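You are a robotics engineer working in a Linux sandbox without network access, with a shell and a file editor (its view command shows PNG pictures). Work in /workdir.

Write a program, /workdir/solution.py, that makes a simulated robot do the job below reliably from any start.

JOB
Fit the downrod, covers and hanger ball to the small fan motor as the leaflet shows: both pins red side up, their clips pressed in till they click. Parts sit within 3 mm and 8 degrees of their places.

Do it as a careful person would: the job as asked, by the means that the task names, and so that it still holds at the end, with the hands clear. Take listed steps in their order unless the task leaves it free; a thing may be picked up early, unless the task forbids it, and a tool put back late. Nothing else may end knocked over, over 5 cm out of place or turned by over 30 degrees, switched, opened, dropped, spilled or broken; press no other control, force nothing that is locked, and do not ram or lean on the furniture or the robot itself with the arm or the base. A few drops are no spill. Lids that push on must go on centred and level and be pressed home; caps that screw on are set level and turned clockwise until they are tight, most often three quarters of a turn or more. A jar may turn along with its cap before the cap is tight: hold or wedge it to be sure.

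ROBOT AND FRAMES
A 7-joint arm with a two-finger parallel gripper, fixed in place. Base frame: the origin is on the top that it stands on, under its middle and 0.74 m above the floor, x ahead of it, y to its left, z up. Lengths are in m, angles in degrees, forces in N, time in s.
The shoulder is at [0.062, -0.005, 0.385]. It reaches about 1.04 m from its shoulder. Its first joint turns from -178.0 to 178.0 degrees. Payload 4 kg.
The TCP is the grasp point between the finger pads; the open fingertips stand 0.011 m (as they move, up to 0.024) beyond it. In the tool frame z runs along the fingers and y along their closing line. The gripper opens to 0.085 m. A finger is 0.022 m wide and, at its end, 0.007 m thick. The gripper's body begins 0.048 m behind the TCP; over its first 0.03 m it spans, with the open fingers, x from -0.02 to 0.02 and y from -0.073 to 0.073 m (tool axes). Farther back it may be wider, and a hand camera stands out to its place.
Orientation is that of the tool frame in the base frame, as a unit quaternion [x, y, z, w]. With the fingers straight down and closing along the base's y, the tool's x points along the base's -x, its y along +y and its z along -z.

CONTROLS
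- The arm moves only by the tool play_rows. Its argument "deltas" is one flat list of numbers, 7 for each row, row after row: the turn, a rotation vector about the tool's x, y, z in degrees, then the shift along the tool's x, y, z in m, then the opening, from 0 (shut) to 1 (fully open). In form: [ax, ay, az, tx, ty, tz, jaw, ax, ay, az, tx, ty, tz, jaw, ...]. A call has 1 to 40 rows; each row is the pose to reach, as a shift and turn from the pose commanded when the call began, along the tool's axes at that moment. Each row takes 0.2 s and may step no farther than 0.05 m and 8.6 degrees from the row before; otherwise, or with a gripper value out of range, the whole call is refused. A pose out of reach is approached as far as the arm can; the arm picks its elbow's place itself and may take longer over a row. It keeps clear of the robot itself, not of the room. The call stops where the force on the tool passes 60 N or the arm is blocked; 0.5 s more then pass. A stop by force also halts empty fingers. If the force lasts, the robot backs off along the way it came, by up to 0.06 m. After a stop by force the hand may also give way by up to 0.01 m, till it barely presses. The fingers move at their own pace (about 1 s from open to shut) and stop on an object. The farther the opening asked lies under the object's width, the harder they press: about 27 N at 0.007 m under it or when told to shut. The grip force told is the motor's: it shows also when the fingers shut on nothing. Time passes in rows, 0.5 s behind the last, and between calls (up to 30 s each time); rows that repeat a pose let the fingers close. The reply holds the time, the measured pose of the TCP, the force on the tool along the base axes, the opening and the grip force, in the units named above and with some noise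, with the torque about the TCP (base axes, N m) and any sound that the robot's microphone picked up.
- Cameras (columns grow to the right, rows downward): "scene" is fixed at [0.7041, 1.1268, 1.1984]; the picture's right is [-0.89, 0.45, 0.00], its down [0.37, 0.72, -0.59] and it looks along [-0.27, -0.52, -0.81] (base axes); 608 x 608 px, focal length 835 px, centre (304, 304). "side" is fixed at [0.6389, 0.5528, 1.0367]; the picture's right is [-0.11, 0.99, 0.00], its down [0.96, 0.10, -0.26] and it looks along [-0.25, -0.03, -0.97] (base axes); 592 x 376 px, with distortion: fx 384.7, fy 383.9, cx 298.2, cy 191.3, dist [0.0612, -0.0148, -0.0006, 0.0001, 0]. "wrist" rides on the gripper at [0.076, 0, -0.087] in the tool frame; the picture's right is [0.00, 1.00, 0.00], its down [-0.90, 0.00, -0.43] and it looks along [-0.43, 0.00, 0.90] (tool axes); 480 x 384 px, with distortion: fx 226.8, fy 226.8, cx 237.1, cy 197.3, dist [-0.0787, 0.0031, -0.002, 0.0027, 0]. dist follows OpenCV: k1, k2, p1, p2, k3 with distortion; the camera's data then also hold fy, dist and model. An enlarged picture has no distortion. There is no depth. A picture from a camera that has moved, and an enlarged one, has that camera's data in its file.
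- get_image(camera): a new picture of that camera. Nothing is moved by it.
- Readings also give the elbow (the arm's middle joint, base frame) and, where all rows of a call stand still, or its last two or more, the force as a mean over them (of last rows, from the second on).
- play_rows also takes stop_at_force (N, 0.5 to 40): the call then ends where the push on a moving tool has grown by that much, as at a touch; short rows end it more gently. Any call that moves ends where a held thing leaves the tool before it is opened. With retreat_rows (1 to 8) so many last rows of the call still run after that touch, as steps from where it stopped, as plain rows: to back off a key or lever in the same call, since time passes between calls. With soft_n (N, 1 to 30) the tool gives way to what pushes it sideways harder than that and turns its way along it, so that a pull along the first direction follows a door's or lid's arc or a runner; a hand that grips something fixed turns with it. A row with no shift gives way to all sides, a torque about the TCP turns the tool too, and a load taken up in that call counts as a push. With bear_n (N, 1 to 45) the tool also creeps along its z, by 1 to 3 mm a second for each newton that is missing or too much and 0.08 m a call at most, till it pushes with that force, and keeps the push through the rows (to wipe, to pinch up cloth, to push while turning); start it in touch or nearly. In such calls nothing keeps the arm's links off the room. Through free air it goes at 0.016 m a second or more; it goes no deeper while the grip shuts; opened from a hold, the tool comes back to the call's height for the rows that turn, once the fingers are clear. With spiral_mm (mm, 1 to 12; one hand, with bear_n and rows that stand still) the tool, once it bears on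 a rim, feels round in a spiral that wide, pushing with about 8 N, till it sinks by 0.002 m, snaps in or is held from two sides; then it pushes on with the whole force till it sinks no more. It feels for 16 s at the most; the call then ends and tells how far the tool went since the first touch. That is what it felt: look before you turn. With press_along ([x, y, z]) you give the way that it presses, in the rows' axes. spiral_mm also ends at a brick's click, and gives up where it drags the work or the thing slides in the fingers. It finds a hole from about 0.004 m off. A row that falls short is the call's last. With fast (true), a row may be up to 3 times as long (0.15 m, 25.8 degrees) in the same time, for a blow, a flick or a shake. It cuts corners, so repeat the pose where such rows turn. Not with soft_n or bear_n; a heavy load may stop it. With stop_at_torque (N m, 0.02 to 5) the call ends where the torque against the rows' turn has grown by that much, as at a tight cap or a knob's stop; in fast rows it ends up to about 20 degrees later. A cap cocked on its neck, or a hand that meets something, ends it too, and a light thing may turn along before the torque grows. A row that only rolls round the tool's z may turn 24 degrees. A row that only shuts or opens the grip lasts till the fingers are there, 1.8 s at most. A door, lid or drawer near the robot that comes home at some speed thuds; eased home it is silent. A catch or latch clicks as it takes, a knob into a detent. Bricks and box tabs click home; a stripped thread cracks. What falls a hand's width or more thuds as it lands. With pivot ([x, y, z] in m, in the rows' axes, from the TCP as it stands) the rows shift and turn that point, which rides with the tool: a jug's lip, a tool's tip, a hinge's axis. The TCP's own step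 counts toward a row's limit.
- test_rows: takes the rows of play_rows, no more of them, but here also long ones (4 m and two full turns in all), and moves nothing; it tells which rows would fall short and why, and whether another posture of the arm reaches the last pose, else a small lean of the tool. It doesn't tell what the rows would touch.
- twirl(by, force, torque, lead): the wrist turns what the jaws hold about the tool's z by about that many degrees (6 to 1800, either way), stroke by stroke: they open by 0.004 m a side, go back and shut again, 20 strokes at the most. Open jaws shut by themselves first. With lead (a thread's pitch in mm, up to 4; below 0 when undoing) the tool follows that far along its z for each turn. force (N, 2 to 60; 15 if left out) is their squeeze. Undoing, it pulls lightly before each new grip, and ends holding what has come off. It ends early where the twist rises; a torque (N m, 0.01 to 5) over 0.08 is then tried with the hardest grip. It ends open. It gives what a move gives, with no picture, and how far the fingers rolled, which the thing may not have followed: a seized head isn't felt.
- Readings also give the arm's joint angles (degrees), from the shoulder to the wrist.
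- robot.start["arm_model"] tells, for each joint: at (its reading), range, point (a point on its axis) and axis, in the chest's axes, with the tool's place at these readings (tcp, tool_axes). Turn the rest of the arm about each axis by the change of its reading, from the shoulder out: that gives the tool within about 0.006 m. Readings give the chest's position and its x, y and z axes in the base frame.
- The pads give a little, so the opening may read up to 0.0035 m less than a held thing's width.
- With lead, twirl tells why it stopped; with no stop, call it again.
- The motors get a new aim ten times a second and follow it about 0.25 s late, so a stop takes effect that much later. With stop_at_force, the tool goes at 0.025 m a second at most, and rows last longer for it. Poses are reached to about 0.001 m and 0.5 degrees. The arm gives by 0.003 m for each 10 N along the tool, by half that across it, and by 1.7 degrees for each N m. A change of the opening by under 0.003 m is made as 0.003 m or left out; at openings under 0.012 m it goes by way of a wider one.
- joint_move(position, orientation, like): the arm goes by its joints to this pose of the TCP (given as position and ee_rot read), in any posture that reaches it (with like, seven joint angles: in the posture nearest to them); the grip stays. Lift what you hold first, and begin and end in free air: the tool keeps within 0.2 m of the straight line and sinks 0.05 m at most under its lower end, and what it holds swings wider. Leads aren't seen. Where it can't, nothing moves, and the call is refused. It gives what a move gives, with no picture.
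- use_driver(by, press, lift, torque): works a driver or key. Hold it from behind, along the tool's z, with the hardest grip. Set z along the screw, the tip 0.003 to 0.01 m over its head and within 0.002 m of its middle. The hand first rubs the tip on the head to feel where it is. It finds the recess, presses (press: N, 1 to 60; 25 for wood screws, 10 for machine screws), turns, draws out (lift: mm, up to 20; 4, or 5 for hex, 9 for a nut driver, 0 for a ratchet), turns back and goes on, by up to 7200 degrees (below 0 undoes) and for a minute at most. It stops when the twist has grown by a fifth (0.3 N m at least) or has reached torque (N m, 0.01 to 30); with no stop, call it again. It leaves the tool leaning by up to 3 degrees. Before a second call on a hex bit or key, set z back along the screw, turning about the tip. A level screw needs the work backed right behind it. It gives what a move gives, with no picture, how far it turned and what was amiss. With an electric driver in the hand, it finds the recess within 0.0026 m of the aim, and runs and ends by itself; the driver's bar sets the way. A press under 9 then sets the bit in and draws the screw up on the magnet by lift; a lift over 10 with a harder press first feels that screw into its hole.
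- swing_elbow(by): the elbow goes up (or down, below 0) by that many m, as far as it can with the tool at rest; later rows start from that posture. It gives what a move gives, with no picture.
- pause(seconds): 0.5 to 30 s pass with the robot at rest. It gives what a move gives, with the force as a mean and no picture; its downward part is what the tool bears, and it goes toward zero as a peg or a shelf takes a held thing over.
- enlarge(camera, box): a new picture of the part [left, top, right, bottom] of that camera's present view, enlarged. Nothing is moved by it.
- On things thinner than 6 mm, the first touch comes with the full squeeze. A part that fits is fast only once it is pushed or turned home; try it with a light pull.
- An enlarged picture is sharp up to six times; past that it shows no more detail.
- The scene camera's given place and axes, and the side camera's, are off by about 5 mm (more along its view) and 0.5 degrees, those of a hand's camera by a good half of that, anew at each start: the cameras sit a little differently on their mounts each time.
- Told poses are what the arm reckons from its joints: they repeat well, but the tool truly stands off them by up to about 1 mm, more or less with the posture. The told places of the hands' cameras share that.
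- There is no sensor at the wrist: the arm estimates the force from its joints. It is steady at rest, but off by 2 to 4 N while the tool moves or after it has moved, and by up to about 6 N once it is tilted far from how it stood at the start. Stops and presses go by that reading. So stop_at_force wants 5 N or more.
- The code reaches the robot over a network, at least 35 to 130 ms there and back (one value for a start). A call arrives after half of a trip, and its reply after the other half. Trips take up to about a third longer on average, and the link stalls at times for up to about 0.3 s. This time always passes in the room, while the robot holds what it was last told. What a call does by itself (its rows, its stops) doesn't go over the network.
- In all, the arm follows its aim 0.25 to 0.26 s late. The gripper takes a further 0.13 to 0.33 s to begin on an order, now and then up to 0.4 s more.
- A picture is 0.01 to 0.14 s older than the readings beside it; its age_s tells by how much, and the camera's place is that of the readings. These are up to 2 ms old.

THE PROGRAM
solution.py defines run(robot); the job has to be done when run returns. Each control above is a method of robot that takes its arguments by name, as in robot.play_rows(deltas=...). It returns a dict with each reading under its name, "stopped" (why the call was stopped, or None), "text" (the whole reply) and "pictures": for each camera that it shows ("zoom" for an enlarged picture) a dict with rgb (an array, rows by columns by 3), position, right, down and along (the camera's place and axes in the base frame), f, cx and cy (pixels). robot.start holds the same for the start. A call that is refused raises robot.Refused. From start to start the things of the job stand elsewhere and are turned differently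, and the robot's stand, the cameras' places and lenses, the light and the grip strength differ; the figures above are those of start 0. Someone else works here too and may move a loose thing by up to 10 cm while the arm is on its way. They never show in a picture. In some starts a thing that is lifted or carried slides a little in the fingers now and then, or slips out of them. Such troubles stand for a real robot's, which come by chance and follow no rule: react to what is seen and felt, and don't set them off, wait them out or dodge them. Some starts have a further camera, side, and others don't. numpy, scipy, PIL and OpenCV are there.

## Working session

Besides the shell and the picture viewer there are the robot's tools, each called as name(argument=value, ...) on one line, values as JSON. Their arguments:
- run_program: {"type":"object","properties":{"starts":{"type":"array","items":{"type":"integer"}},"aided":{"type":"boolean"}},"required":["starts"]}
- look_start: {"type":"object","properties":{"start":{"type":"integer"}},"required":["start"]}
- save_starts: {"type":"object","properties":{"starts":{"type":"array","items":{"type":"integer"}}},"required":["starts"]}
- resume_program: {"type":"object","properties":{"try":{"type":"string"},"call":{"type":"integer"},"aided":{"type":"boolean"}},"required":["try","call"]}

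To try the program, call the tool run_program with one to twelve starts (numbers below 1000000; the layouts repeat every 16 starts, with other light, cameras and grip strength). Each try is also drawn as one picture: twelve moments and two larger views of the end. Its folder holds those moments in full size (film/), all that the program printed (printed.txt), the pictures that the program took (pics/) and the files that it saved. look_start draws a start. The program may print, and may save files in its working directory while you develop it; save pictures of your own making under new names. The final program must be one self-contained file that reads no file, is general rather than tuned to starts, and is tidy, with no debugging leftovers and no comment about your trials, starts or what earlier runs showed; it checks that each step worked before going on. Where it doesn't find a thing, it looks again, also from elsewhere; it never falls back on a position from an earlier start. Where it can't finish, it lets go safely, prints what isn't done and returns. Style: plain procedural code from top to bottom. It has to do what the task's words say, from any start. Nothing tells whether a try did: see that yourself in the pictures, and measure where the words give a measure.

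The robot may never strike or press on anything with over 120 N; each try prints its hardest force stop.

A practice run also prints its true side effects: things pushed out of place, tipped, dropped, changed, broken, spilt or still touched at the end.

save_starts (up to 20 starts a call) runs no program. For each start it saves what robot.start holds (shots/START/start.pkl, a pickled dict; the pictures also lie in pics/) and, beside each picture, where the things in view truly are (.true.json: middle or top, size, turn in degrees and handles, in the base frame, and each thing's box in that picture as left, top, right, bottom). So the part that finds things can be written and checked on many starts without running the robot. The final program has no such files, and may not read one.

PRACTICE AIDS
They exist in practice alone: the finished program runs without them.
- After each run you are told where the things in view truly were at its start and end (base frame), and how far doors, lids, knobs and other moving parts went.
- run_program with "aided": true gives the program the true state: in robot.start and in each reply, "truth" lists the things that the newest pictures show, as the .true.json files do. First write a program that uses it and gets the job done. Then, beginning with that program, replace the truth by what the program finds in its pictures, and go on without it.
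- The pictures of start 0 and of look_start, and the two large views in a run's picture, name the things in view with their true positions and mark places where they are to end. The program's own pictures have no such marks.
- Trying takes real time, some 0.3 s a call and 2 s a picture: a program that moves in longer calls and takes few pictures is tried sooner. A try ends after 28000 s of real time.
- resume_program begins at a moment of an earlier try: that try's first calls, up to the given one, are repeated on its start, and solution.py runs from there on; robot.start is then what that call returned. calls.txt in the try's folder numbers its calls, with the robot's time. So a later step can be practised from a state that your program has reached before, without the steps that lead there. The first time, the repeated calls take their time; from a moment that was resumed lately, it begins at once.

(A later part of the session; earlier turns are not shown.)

run_program(starts=[6], aided=true)

```text
start 6: the program ran to its end; ended at 83 s after 59 calls; force stops 0; side effects: none; picture: runs/008_start6/film.png
truly, at the start (base frame, m): short downrod middle [0.588, 0.281, 0.085], turned 70.0 degrees; cross pin middle [0.624, 0.254, 0.014], turned 51.0 degrees; coupling cover middle [0.783, 0.294, 0.053], turned 81.0 degrees; trim ring middle [0.487, -0.166, 0.014], turned -86.0 degrees; white canopy middle [0.34, -0.049, 0.035], turned 3.0 degrees; hanger ball middle [0.666, 0.345, 0.035], turned 15.0 degrees; cross pin middle [0.615, 0.017, 0.014], turned -162.0 degrees; spring clip middle [0.445, -0.112, 0.034], turned 45.0 degrees; spring clip middle [0.487, -0.069, 0.034], turned 45.0 degrees; downrod leaflet middle [0.323, 0.327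, 0.133], turned 53.0 degrees; small fan motor middle [0.511, 0.112, 0.066], turned 45.0 degrees; green kit board middle [0.532, 0.091, 0.017], turned 45.0 degrees
truly, at the end (base frame, m): short downrod middle [0.51, 0.111, 0.167], turned 45.0 degrees; cross pin middle [0.624, 0.254, 0.014], turned 51.0 degrees; coupling cover middle [0.783, 0.294, 0.053], turned 81.0 degrees; trim ring middle [0.487, -0.166, 0.014], turned -86.0 degrees; white canopy middle [0.34, -0.049, 0.035], turned 3.0 degrees; hanger ball middle [0.666, 0.345, 0.035], turned 15.0 degrees; cross pin middle [0.615, 0.017, 0.014], turned -162.0 degrees; spring clip middle [0.445, -0.112, 0.034], turned 45.0 degrees; spring clip middle [0.487, -0.069, 0.034], turned 45.0 degrees; small fan motor middle [0.511, 0.112, 0.066], turned 45.0 degrees; green kit board middle [0.532, 0.091, 0.017], turned 45.0 degrees; downrod leaflet middle [0.323, 0.327, 0.133], turned 53.0 degrees
^^^^^^^^^^^^^^^^^
  File "solution.py", line 1034, in do_pin
    pick(name, choose(name, [seat(), seat() @ shift(48, 0, 0)]))
               ~~~~~~^^^^^^^^^^^^^^^^^^^^^^^^^^^^^^^^^^^^^^^^^^
  File "solution.py", line 1012, in choose
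    log('way', name, len(ways), pose_text(way['T']), way['cost'])
                                          ~~~^^^^^
TypeError: 'NoneType' object is not subscriptable

152.87291431427002
```

```bash
cd /workdir && ls && wc -l src/*.py t/*.py && cat runs/008_start6/log.txt | tail -60
```

```text
__pycache__
build.sh
core.py
dev.py
lib0.py
mont.py
pics
runs
shots
solution.py
src
start0
sv.py
t
tab.py
v
   93 src/a_head.py
  139 src/b_shapes.py
   74 src/b_shapes2.py
  206 src/c_vision.py
  285 src/d_arm.py
  137 src/f_grip.py
   31 t/collect.py
   22 t/fit1.py
   21 t/fit2.py
   23 t/fit3.py
  130 t/mech.py
   38 t/trace.py
 1199 total
observe ['rod'] [1.  0.9] drift [-0.9  0.5  0.4] [-0.  -0.2 -0.1]
     rod change [ 0.8 -0.1 -0.3] [-0.2 -0.4 -0.1] now [175.1  65.1  53.9] [24.9 -0.3  0.3]
 #34 play_  t 50.7 [175.9  66.4 339. ] [  25.4    0.2 -179.8] F [ 2.9 -1.2 -2.1] w 20.4   
 #35 joint  t 52.9 [  1.3   0.4 339.2] [  0.3   0.3 179.9] F [ 0.9 -0.8 -0.7] w 20.4   [13 25 -1 87  0 68 31]
 #36 play_  t 54.1 [  1.    0.9 284.8] [  0.4   0.3 179.9] F [ 2.1 -0.4 -1.2] w 20.4   
 #37 pause {'seconds': 0.6} t 55.3 [  1.1   0.7 285.2] [  0.4   0.3 179.9] F [ 3.1 -0.4 -1. ] w 20.4  {'mean force': [2.44, 1.88, -1.06]} 
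 #38 enlarge wrist
   view 13 wrist
 #39 enlarge scene
   view 14 scene
observe ['rod', 'motor'] [0.9 0.9 1.  0.9] drift [-1.3  0.3  0.5] [ 0.  -0.1 -0. ]
     rod change [-0.3 -0.3 -1.3] [-0.1  0.3 -0.1] now [ -0.6  -0.1 134.6] [-0.1  0.1  0.1]
 #40 play_  t 57.1 [  1.3   0.9 277.1] [   0.4    0.5 -180. ] F [ 2.2  0.5 -0.8] w 20.4   
 #41 pause {'seconds': 0.6} t 58.3 [  1.4   0.6 277.7] [  0.4   0.3 179.9] F [ 2.5  0.5 -0.9] w 20.4  {'mean force': [1.26, 1.95, -0.85]} 
 #42 enlarge wrist
   view 15 wrist
 #43 enlarge scene
   view 16 scene
observe ['rod', 'motor'] [0.9 0.9 1.  0.9] drift [-1.2  0.2  0.6] [ 0.1 -0.1 -0. ]
     rod change [ 0.  -0.   0.1] [-0.   0.1 -0. ] now [ -0.4  -0.2 127.1] [-0.1  0.2  0.1]
 #44 play_  t 59.9 [  1.1   0.6 277. ] [  0.4   0.3 179.9] F [ 2.5  0.4 -0.8] w 20.4   
 #45 play_ {'stop_at_force': 7} t 65.5 [  1.4   0.7 241.9] [  0.4   0.3 179.9] F [ 0.4 -0.5  3.2] w 20.4   
 #46 pause {'seconds': 0.6} t 66.7 [  1.4   0.7 241.9] [  0.4   0.3 179.9] F [ 0.4 -0.7  3.1] w 20.4  {'mean force': [0.78, -0.13, 3.13]} 
 #47 enlarge wrist
   view 17 wrist
 #48 enlarge scene
   view 18 scene
observe ['rod', 'motor'] [0.8 0.9 1.  0.9] drift [-1.  -0.   0.4] [ 0.1 -0.1 -0.1]
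     rod change [-0.3  0.  -0.1] [-0.3 -0.  -0. ] now [-0.5 -0.1 91.1] [-0.4  0.2  0. ]
 #49 play_  t 69.3 [  1.3   0.8 241.8] [  0.4   0.3 179.9] F [ 0.8 -0.8  0.6] w 40.0  {'mean force': [1.18, 0.03, 0.74]} 
 #50 play_  t 70.7 [  1.4   0.5 280.6] [  0.4   0.3 179.9] F [ 0.  -0.3 -0.4] w 40.0   
 #51 pause {'seconds': 0.6} t 71.9 [  1.4   0.6 279.9] [  0.4   0.3 179.9] F [-0.  -0.3 -0.6] w 40.0  {'mean force': [0.22, -0.29, -0.55]} 
 #52 enlarge wrist
   view 19 wrist
 #53 enlarge scene
   view 20 scene
observe ['rod', 'motor'] [0.9 0.8 1.  0.9] drift [-1.4  0.1  0.4] [ 0.1 -0.2 -0.1]
     rod change [ 0.   0.1 -0.2] [ 0.  -0.2 -0.1] now [-0.5 -0.  90.9] [-0.4 -0.  -0. ]
 #54 play_  t 73.9 [  1.3   0.2 339.5] [  0.4   0.3 179.9] F [ 2.5  1.1 -1.6] w 40.0   
 #55 joint  t 79.2 [179.9 -10.6 339.8] [-84.   19.6 180. ] F [ 4.5 -0.1 -0. ] w 40.0   [ 14  64  -2  14 -16 113 -58]
 #56 play_  t 81.8 [184.3 -13.5  91.7] [-83.9  19.7 179.9] F [2.5 0.1 1.4] w 40.0   
 #57 pause {'seconds': 0.6} t 83.0 [183.8 -13.6  91.5] [-83.8  19.6 180. ] F [1.1 1.9 0.7] w 40.0  {'mean force': [-0.61, 2.09, 0.66]} 
 #58 enlarge wrist
   view 21 wrist
 #59 enlarge scene
   view 22 scene
observe ['pin 1'] [0.9 0.9] drift [0.1 0.  0.3] [ 0.1 -0.  -0.1]
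     pin 1 change [-0.6 -1.   0.6] [ 0.  -0.1 -0.8] now [196.1  21.3  15.7] [ 6.1 -6.  -0.8]
Traceback (most recent call last):
  File "solution.py", line 1095, in run
    do_pin('pin 1', 'motor', LOWER_HOLE)
    ~~~~~~^^^^^^^^^^^^^^^^^^^^^^^^^^^^^^
  File "solution.py", line 1034, in do_pin
    pick(name, choose(name, [seat(), seat() @ shift(48, 0, 0)]))
               ~~~~~~^^^^^^^^^^^^^^^^^^^^^^^^^^^^^^^^^^^^^^^^^^
  File "solution.py", line 1012, in choose
    log('way', name, len(ways), pose_text(way['T']), way['cost'])
                                          ~~~^^^^^
TypeError: 'NoneType' object is not subscriptable
```

```bash
cd /workdir && cat src/a_head.py src/b_shapes.py src/b_shapes2.py
```

```text
"""Fits the downrod, pins, clips, covers and hanger ball to the fan motor.

Lengths are in mm, angles in degrees, poses are 4 x 4 matrices in the base frame.
The kit frame has its origin on the table under the motor's axis, x along the
coupling's cross hole towards the downrod's holder and y towards the leaflet.
Parts are measured by fitting their outlines to the edges in enlarged pictures.
"""
import cv2
import numpy as np
from scipy.spatial.transform import Rotation

X, Y, Z = np.eye(3)
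FULL_OPENING = 85.0
BOARD_TOP = 9.0
ROD_HOLDER = (175, 65)
CLIP_BLOCKS = ((-145, -112), (-205, -112))
LOWER_HOLE = 107.0     # height of the coupling's cross hole
BALL_HOLE = 32.0       # height of the ball's cross hole over its foot
SLEEVE = 16.0          # outer radius of the coupling and of the ball's neck
PIN_LENGTH = 43.2      # from the head to the tip
PIN_HOLE = 36.55       # from the head to the hole for the clip
WIRE = 1.4

rig = {}      # the robot, its last reading, the pose last commanded, the cameras' corrections
things = {}   # what has been found, by name


class Trouble(Exception):
    """A step did not work."""


# ---------------------------------------------------------------- poses

def unit(v):
    return v / np.maximum(np.linalg.norm(v, axis=-1, keepdims=True), 1e-9)


def shift(x, y=None, z=None):
    T = np.eye(4)
    T[:3, 3] = x if y is None else (x, y, z)
    return T


def turn(axis, degrees=1.0):
    T = np.eye(4)
    T[:3, :3] = cv2.Rodrigues(np.radians(degrees) * np.asarray(axis, float))[0]
    return T


def inverse(T):
    return np.linalg.inv(T)


def carry(T, points):
    return np.asarray(points, float) @ T[:3, :3].T + T[:3, 3]


def turn_vector(T):
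    return Rotation.from_matrix(T[:3, :3]).as_rotvec(degrees=True)


def turned_about(T, point, rotation):
    return shift(point) @ rotation @ shift(-np.asarray(point)) @ T


def angle_between(a, b):
    return float(np.degrees(np.arccos(np.clip(unit(a) @ unit(b), -1, 1))))


def aligning(a, b):
    """The least turn that brings direction a onto b."""
    return turn(unit(np.cross(a, b)), angle_between(a, b))


def heading(v):
    return float(np.degrees(np.arctan2(v[1], v[0])))


def wrapped(degrees, period=360.0):
    return (degrees + period / 2) % period - period / 2


def apart(A, B):
    """Distance and angle between two poses."""
    D = inverse(A) @ B
    return float(np.linalg.norm(D[:3, 3])), float(np.linalg.norm(turn_vector(D)))


def hand_turn(azimuth, lean=0.0):
    """Fingers down with the camera towards the azimuth; the hand leans that way too, or away if lean < 0."""
    return turn(Z, azimuth) @ turn(Y, lean) @ turn(X, 180)


# ---------------------------------------------------------------- shapes

def stroke(corners, pitch=1.0):
    """Points with tangents (rows of six) along a line through the corners."""
    corners, rows = np.asarray(corners, float), []
    for a, b in zip(corners, corners[1:]):
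        count = max(1, round(np.linalg.norm(b - a) / pitch))
        rows += [np.r_[a + (b - a) * (k + 0.5) / count, unit(b - a)] for k in range(count)]
    return np.array(rows)


def circle(radius, z, count=48):
    a = np.linspace(0, 2 * np.pi, count, endpoint=False)
    return np.c_[radius * np.cos(a), radius * np.sin(a), np.full(count, z), -np.sin(a), np.cos(a), np.zeros(count)]


def rectangle(x0, x1, y0, y1, z, pitch=1.0):
    return stroke([(x0, y0, z), (x1, y0, z), (x1, y1, z), (x0, y1, z), (x0, y0, z)], pitch)


def moved(T, rows):
    return np.c_[carry(T, rows[:, :3]), rows[:, 3:] @ T[:3, :3].T]


def both_sides(rows):
    return np.vstack([rows, moved(turn(Z, 180), rows)])


def cross_hole(wall, radius, z):
    """The rims of a hole along x through a tube about z."""
    a = np.linspace(0, 2 * np.pi, 25)
    y = radius * np.cos(a)
    return both_sides(stroke(np.c_[np.sqrt(wall ** 2 - y ** 2), y, z + radius * np.sin(a)], 9))


def box_distance(points, middle, half):
    over = np.abs(points - middle) - half
    return np.linalg.norm(np.maximum(over, 0), axis=-1) + np.minimum(over.max(axis=-1), 0)


def turned_shape(profile, rims, flanks, marks=(), pitch=2.0):
    """A part that is round about z.

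    profile: its section as (radius, z) corners, anticlockwise; rims: the corners that show as circles;
    flanks: the sides, by their first corner, that show as silhouettes; marks: further edges."""
    profile = np.asarray(profile, float)
    radius, low, high = profile[:, 0].max(), profile[:, 1].min(), profile[:, 1].max()
    section = np.zeros((int(5 * (high - low)) + 21, int(5 * radius) + 11), np.uint8)
    cv2.fillPoly(section, [np.round(5 * (profile - [0, low - 2])).astype(np.int32)], 1)
    field = (cv2.distanceTransform(1 - section, cv2.DIST_L2, 5) - cv2.distanceTransform(section, cv2.DIST_L2, 5)) / 5

    def distance(points):
        r, z = np.hypot(points[..., 0], points[..., 1]), points[..., 2]
        r_in, z_in = np.minimum(r, radius + 1.8), np.clip(z, low - 1.8, high + 1.8)
        return field[(5 * (z_in - low + 2) + 0.5).astype(int), (5 * r_in + 0.5).astype(int)] + np.hypot(r - r_in, z - z_in)

    flat = np.c_[profile, np.zeros(len(profile))]
    return dict(lines=np.vstack([circle(*profile[k], int(36 + profile[k, 0])) for k in rims] + list(marks)),
                flanks=np.vstack([stroke(flat[k:k + 2], pitch) for k in flanks]), axis=np.eye(4),
                distance=distance, solid=lambda points: distance(points) < -0.45,
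                skin=np.vstack([circle(r, z, 12)[:, :3] for r, z in np.r_[profile, stroke(flat, 15)[:, :2]]]),
                bound=(np.array([0, 0, (low + high) / 2]), np.hypot(radius, (high - low) / 2)))


def block_shape(blocks, lines=np.zeros((0, 6)), pitch=7.0):
    """A part made of blocks, each (x0, x1, y0, y1, z0, z1), with the edges that show."""
    spans = np.sort(np.asarray(blocks, float).reshape(-1, 3, 2), axis=2)
    skin = []
    for span in spans:
        grid = np.stack(np.meshgrid(*[np.linspace(a, b, int((b - a) / pitch) + 2) for a, b in span]), -1).reshape(-1, 3)
        skin.append(grid[np.any((grid == span[:, 0]) | (grid == span[:, 1]), axis=1)])
    low, high = spans[:, :, 0].min(axis=0), spans[:, :, 1].max(axis=0)

    def solid(points):
        inside, (x, y, z) = np.zeros(points.shape[:-1], bool), np.moveaxis(points, -1, 0)
        for (x0, x1), (y0, y1), (z0, z1) in spans + [0.45, -0.45]:
            inside |= (x > x0) & (x < x1) & (y > y0) & (y < y1) & (z > z0) & (z < z1)
        return inside

    return dict(lines=lines, solid=solid, skin=np.vstack(skin), bound=((low + high) / 2, np.linalg.norm(high - low) / 2),
                distance=lambda points: np.min([box_distance(points, s.mean(axis=1), np.ptp(s, axis=1) / 2) for s in spans], axis=0))


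def edges_from(shape, eye):
    """Points and tangents of a shape's edges and of its silhouette as seen from the eye."""
    rows = [shape["lines"]]
    if "flanks" in shape:
        e = carry(inverse(shape["axis"]), eye)
        r, z, _, dr, dz, _ = shape["flanks"].T
        cosine = (r + dr / dz * (e[2] - z)) / max(np.hypot(e[0], e[1]), 1e-6)
        r, z, dr, dz, cosine = (v[np.abs(cosine) < 0.97] for v in (r, z, dr, dz, cosine))
        for side in (-1, 1):
            a = np.arctan2(e[1], e[0]) + side * np.arccos(cosine)
            points = np.c_[r * np.cos(a), r * np.sin(a), z]
            normals = np.c_[dz * np.cos(a), dz * np.sin(a), -dr]
            rows.append(moved(shape["axis"], np.c_[points, unit(np.cross(normals, e - points))]))
    if "wire" in shape:
        points, tangents = shape["wire"][:, :3], shape["wire"][:, 3:]
        across = np.cross(tangents, unit(eye - points))
        broadside = np.linalg.norm(across, axis=1) > 0.35
        rows += [np.c_[points + side * WIRE / 2 * unit(across), tangents][broadside] for side in (-1, 1)]
    rows = np.vstack(rows)
    return rows[:, :3], rows[:, 3:]


def fingertip(width):
    """How far the fingertips stand beyond the TCP at this opening."""
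    return float(np.sqrt(57.15 ** 2 - (width / 2 - 5.7) ** 2) - 32.4)


def hand_shape(width):
    width = round(2 * width) / 2
    if ("hand", width) not in rig:
        half, tip = width / 2, fingertip(width)
        blocks = [(-20, 20, -42, 42, -85, -48), (-39, 39, -39, 39, -190, -82), (-60, -37, -15, 15, -120, -79),
                  (62, 98, -14, 14, -116, -80), (39, 62, -8, 8, -128, -100), (39, 77, -46, 46, -180, -135)]
        for s in (-1, 1):
            blocks += [(-11, 11, s * half, s * (half + 6.6), tip - 37.5, tip),
                       (-7, 7, s * (half + 6), s * (half + 13.3), tip - 44, tip - 5.5),
                       (-13, 13, s * (half + 2), s * (half + 31), tip - 56, tip - 43)]
            for k in (0.2, 0.5, 0.8):
                inner, outer, z = np.array([half + 2, half + 38, tip - 54]) * (1 - k) + k * np.array([7, 74, -66])
                blocks.append((-19.5, 19.5, s * inner, s * outer, z - 9, z + 5))
        rig["hand", width] = block_shape(blocks, pitch=9.0)
    return rig["hand", width]


def fingers_shape(width):
    """The edges of the fingers that the wrist camera sees."""
    half, tip, lines = width / 2 + 0.1, fingertip(width), []
    for s in (-1, 1):
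        inner, outer = s * (half + 1.6), s * (half + 6.65)
        lines += [stroke([(x, y, tip - 36.5), (x, y, tip - 4)]) for x, y in ((11, inner), (11, outer), (-11, s * half))]
        lines += [stroke([(x, inner, z), (x, outer, z)], 0.3)[2:-2] for x, z in ((11, tip - 37.45), (10.1, tip - 0.9))]
        lines.append(stroke([(6.8, s * (half + 13.7), tip - 30), (6.8, s * (half + 13.7), tip - 12)]))
        lines.append(stroke([(6.8, s * (half + 8), tip - 5.65), (6.8, s * (half + 10.5), tip - 5.65)], 0.3))
    return dict(hand_shape(width), lines=np.vstack(lines))


def motor_shape():
    return turned_shape(
        [(0, 9), (90, 9), (105, 30), (105, 52), (98, 66), (80, 76), (50, 81), (28, 82), (28, 84), (16, 84),
         (16, 123), (13.7, 123), (11.2, 120), (11.2, 91), (0, 91)], rims=(8, 10, 11, 12), flanks=(9,), pitch=1.2,
        marks=[both_sides(rectangle(16.5, 26.5, -1.5, 1.5, 84.2, 0.5)), cross_hole(16, 3.35, LOWER_HOLE)])


def board_shape():
    """The board with the rod's holder, the clips' blocks and the two pin rests, in the kit frame."""
    blocks = [(-360, 360, -190, 130, 0, BOARD_TOP), (156, 194, 46, 84, 9, 33)]
    blocks += [(x - 12, x + 12, y - 12, y + 12, 9, 24) for x, y in CLIP_BLOCKS]
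    for y in (-32, -110):
        blocks += [(162, 178, y - 10, y + 10, 9, 27), (196, 206, y - 5, y + 5, 9, 18)]
    return block_shape(blocks, pitch=50)


def rod_shape():
    line = [stroke([(10.75, y, 24), (10.75, y, 128)], 2.5) for y in (-0.8, 0.8)]
    return turned_shape([(8.4, 0), (10.65, 0), (10.65, 151.6), (10.4, 152), (8.4, 152)], rims=(1, 3, 4), flanks=(1,),
                        marks=[both_sides(np.vstack(line)), cross_hole(10.65, 3.35, 16), cross_hole(10.65, 3.35, 136)])


def cover_shape():
    return turned_shape([(41, 0), (43.2, 0), (41.2, 8), (40.2, 18), (39.2, 35), (37.2, 52), (32.7, 62), (18, 62), (18, 79.5),
                         (13.55, 88), (11.6, 88), (11.6, 62), (14, 58), (30, 58), (35, 35)],
                        rims=(1, 6, 9, 10), flanks=(1, 2, 3, 4, 5, 7, 8))


def ring_shape():
    return turned_shape([(20.5, 0), (29, 0), (29, 10), (20.5, 10), (18.7, 8), (18.7, 2)],
                        rims=(0, 1, 2, 3, 4, 5), flanks=(1,), pitch=1.0)


def canopy_shape():
    return turned_shape([(19, 0), (27.05, 0), (27.05, 13), (39.5, 20), (51, 30), (56.4, 41), (60.15, 52), (58.7, 52), (53, 41),
                         (47, 31.5), (37, 22.5), (26, 15), (24, 3), (19, 2)], rims=(1, 6, 13), flanks=(1, 2, 3, 4, 5))


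def ball_shape():
    return turned_shape([(11.2, 0), (16.7, 0), (21, 8), (23.1, 18.8), (16, 18.8), (16, 50.2), (15, 51.2), (6.9, 51.2),
                         (6.9, 48), (11.2, 48)], rims=(3, 6, 7), flanks=(1, 2, 4), pitch=1.2,
                        marks=[both_sides(rectangle(8.1, 14.3, -1.6, 1.6, 51.4, 0.5)), cross_hole(16, 3.3, BALL_HOLE)])


def pin_shape():
    """Origin where the shank leaves the head; the shank runs along -x and the red face looks along z."""
    shank = turned_shape([(0, -PIN_LENGTH), (1.3, -PIN_LENGTH), (3, -39.4), (3, 0), (0, 0)], rims=(1,), flanks=(1, 2), pitch=0.8)
    axis, a = turn(Y, 90), np.linspace(0, 2 * np.pi, 25)
    hole = stroke(np.c_[1.62 * np.cos(a) - PIN_HOLE, 1.62 * np.sin(a), np.sqrt(9 - (1.62 * np.sin(a)) ** 2)], 9)
    head = block_shape([(0, 11, -6, 6, -7, 7)], pitch=6)
    corners = np.array([(x, y, z) for x in (0.27, 10.7) for y in (-5.75, 5.75) for z in (-6.75, 6.75)])
    edges = [stroke([corners[i], corners[i + k]], 0.8)[1:-1] for k in (1, 2, 4) for i in range(8) if not i & k]
    lines = [moved(axis, shank["lines"][::3]), hole, moved(turn(X, 180), hole), *edges,
             rectangle(0.78, 10.2, -5.25, 5.25, 7.1, 0.6)]
    return dict(lines=np.vstack(lines), flanks=shank["flanks"], axis=axis, bound=(np.array([-16.0, 0, 0]), 29.0),
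                solid=lambda points: head["solid"](points) | shank["solid"](points @ axis[:3, :3]),
                distance=lambda points: np.minimum(head["distance"](points), shank["distance"](points @ axis[:3, :3])),
                skin=np.vstack([head["skin"], carry(axis, shank["skin"][::3])]))


def clip_shape(course=None):
    """Origin at the tip of the straight leg; the loop stands along z and bulges along y."""
    course = course or [(0, 0), (0, 24.3), (-0.6, 26.8), (-2.6, 30.8), (-2.9, 33.8), (-2.4, 37.3), (-0.2, 40), (3.6, 41.2), (7.4, 40),
              (9.6, 37.3), (9.9, 33.8), (9.1, 28.8), (7.1, 24.3), (4.6, 19.3), (2.2, 14.3), (2.6, 12.3), (4.4, 9.8), (4.2, 7), (3.4, 5.5), (5.5, 1)]
    wire = stroke([(0, y, z) for y, z in course], 0.7)
    ends = [stroke([(-0.4, y, z), (0.4, y, z)], 0.2) for y, z in (course[0], course[-1])]
    shape = block_shape([(-0.7, 0.7, -3.6, 10.6, 0, 42)], np.vstack(ends), pitch=5)
    return dict(shape, wire=wire, skin=wire[::4, :3], solid=lambda points: np.zeros(points.shape[:-1], bool))


SHAPES = dict(motor=motor_shape(), board=board_shape(), rod=rod_shape(), cover=cover_shape(), ring=ring_shape(),
              canopy=canopy_shape(), ball=ball_shape(), pin=pin_shape(), clip=clip_shape())
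```

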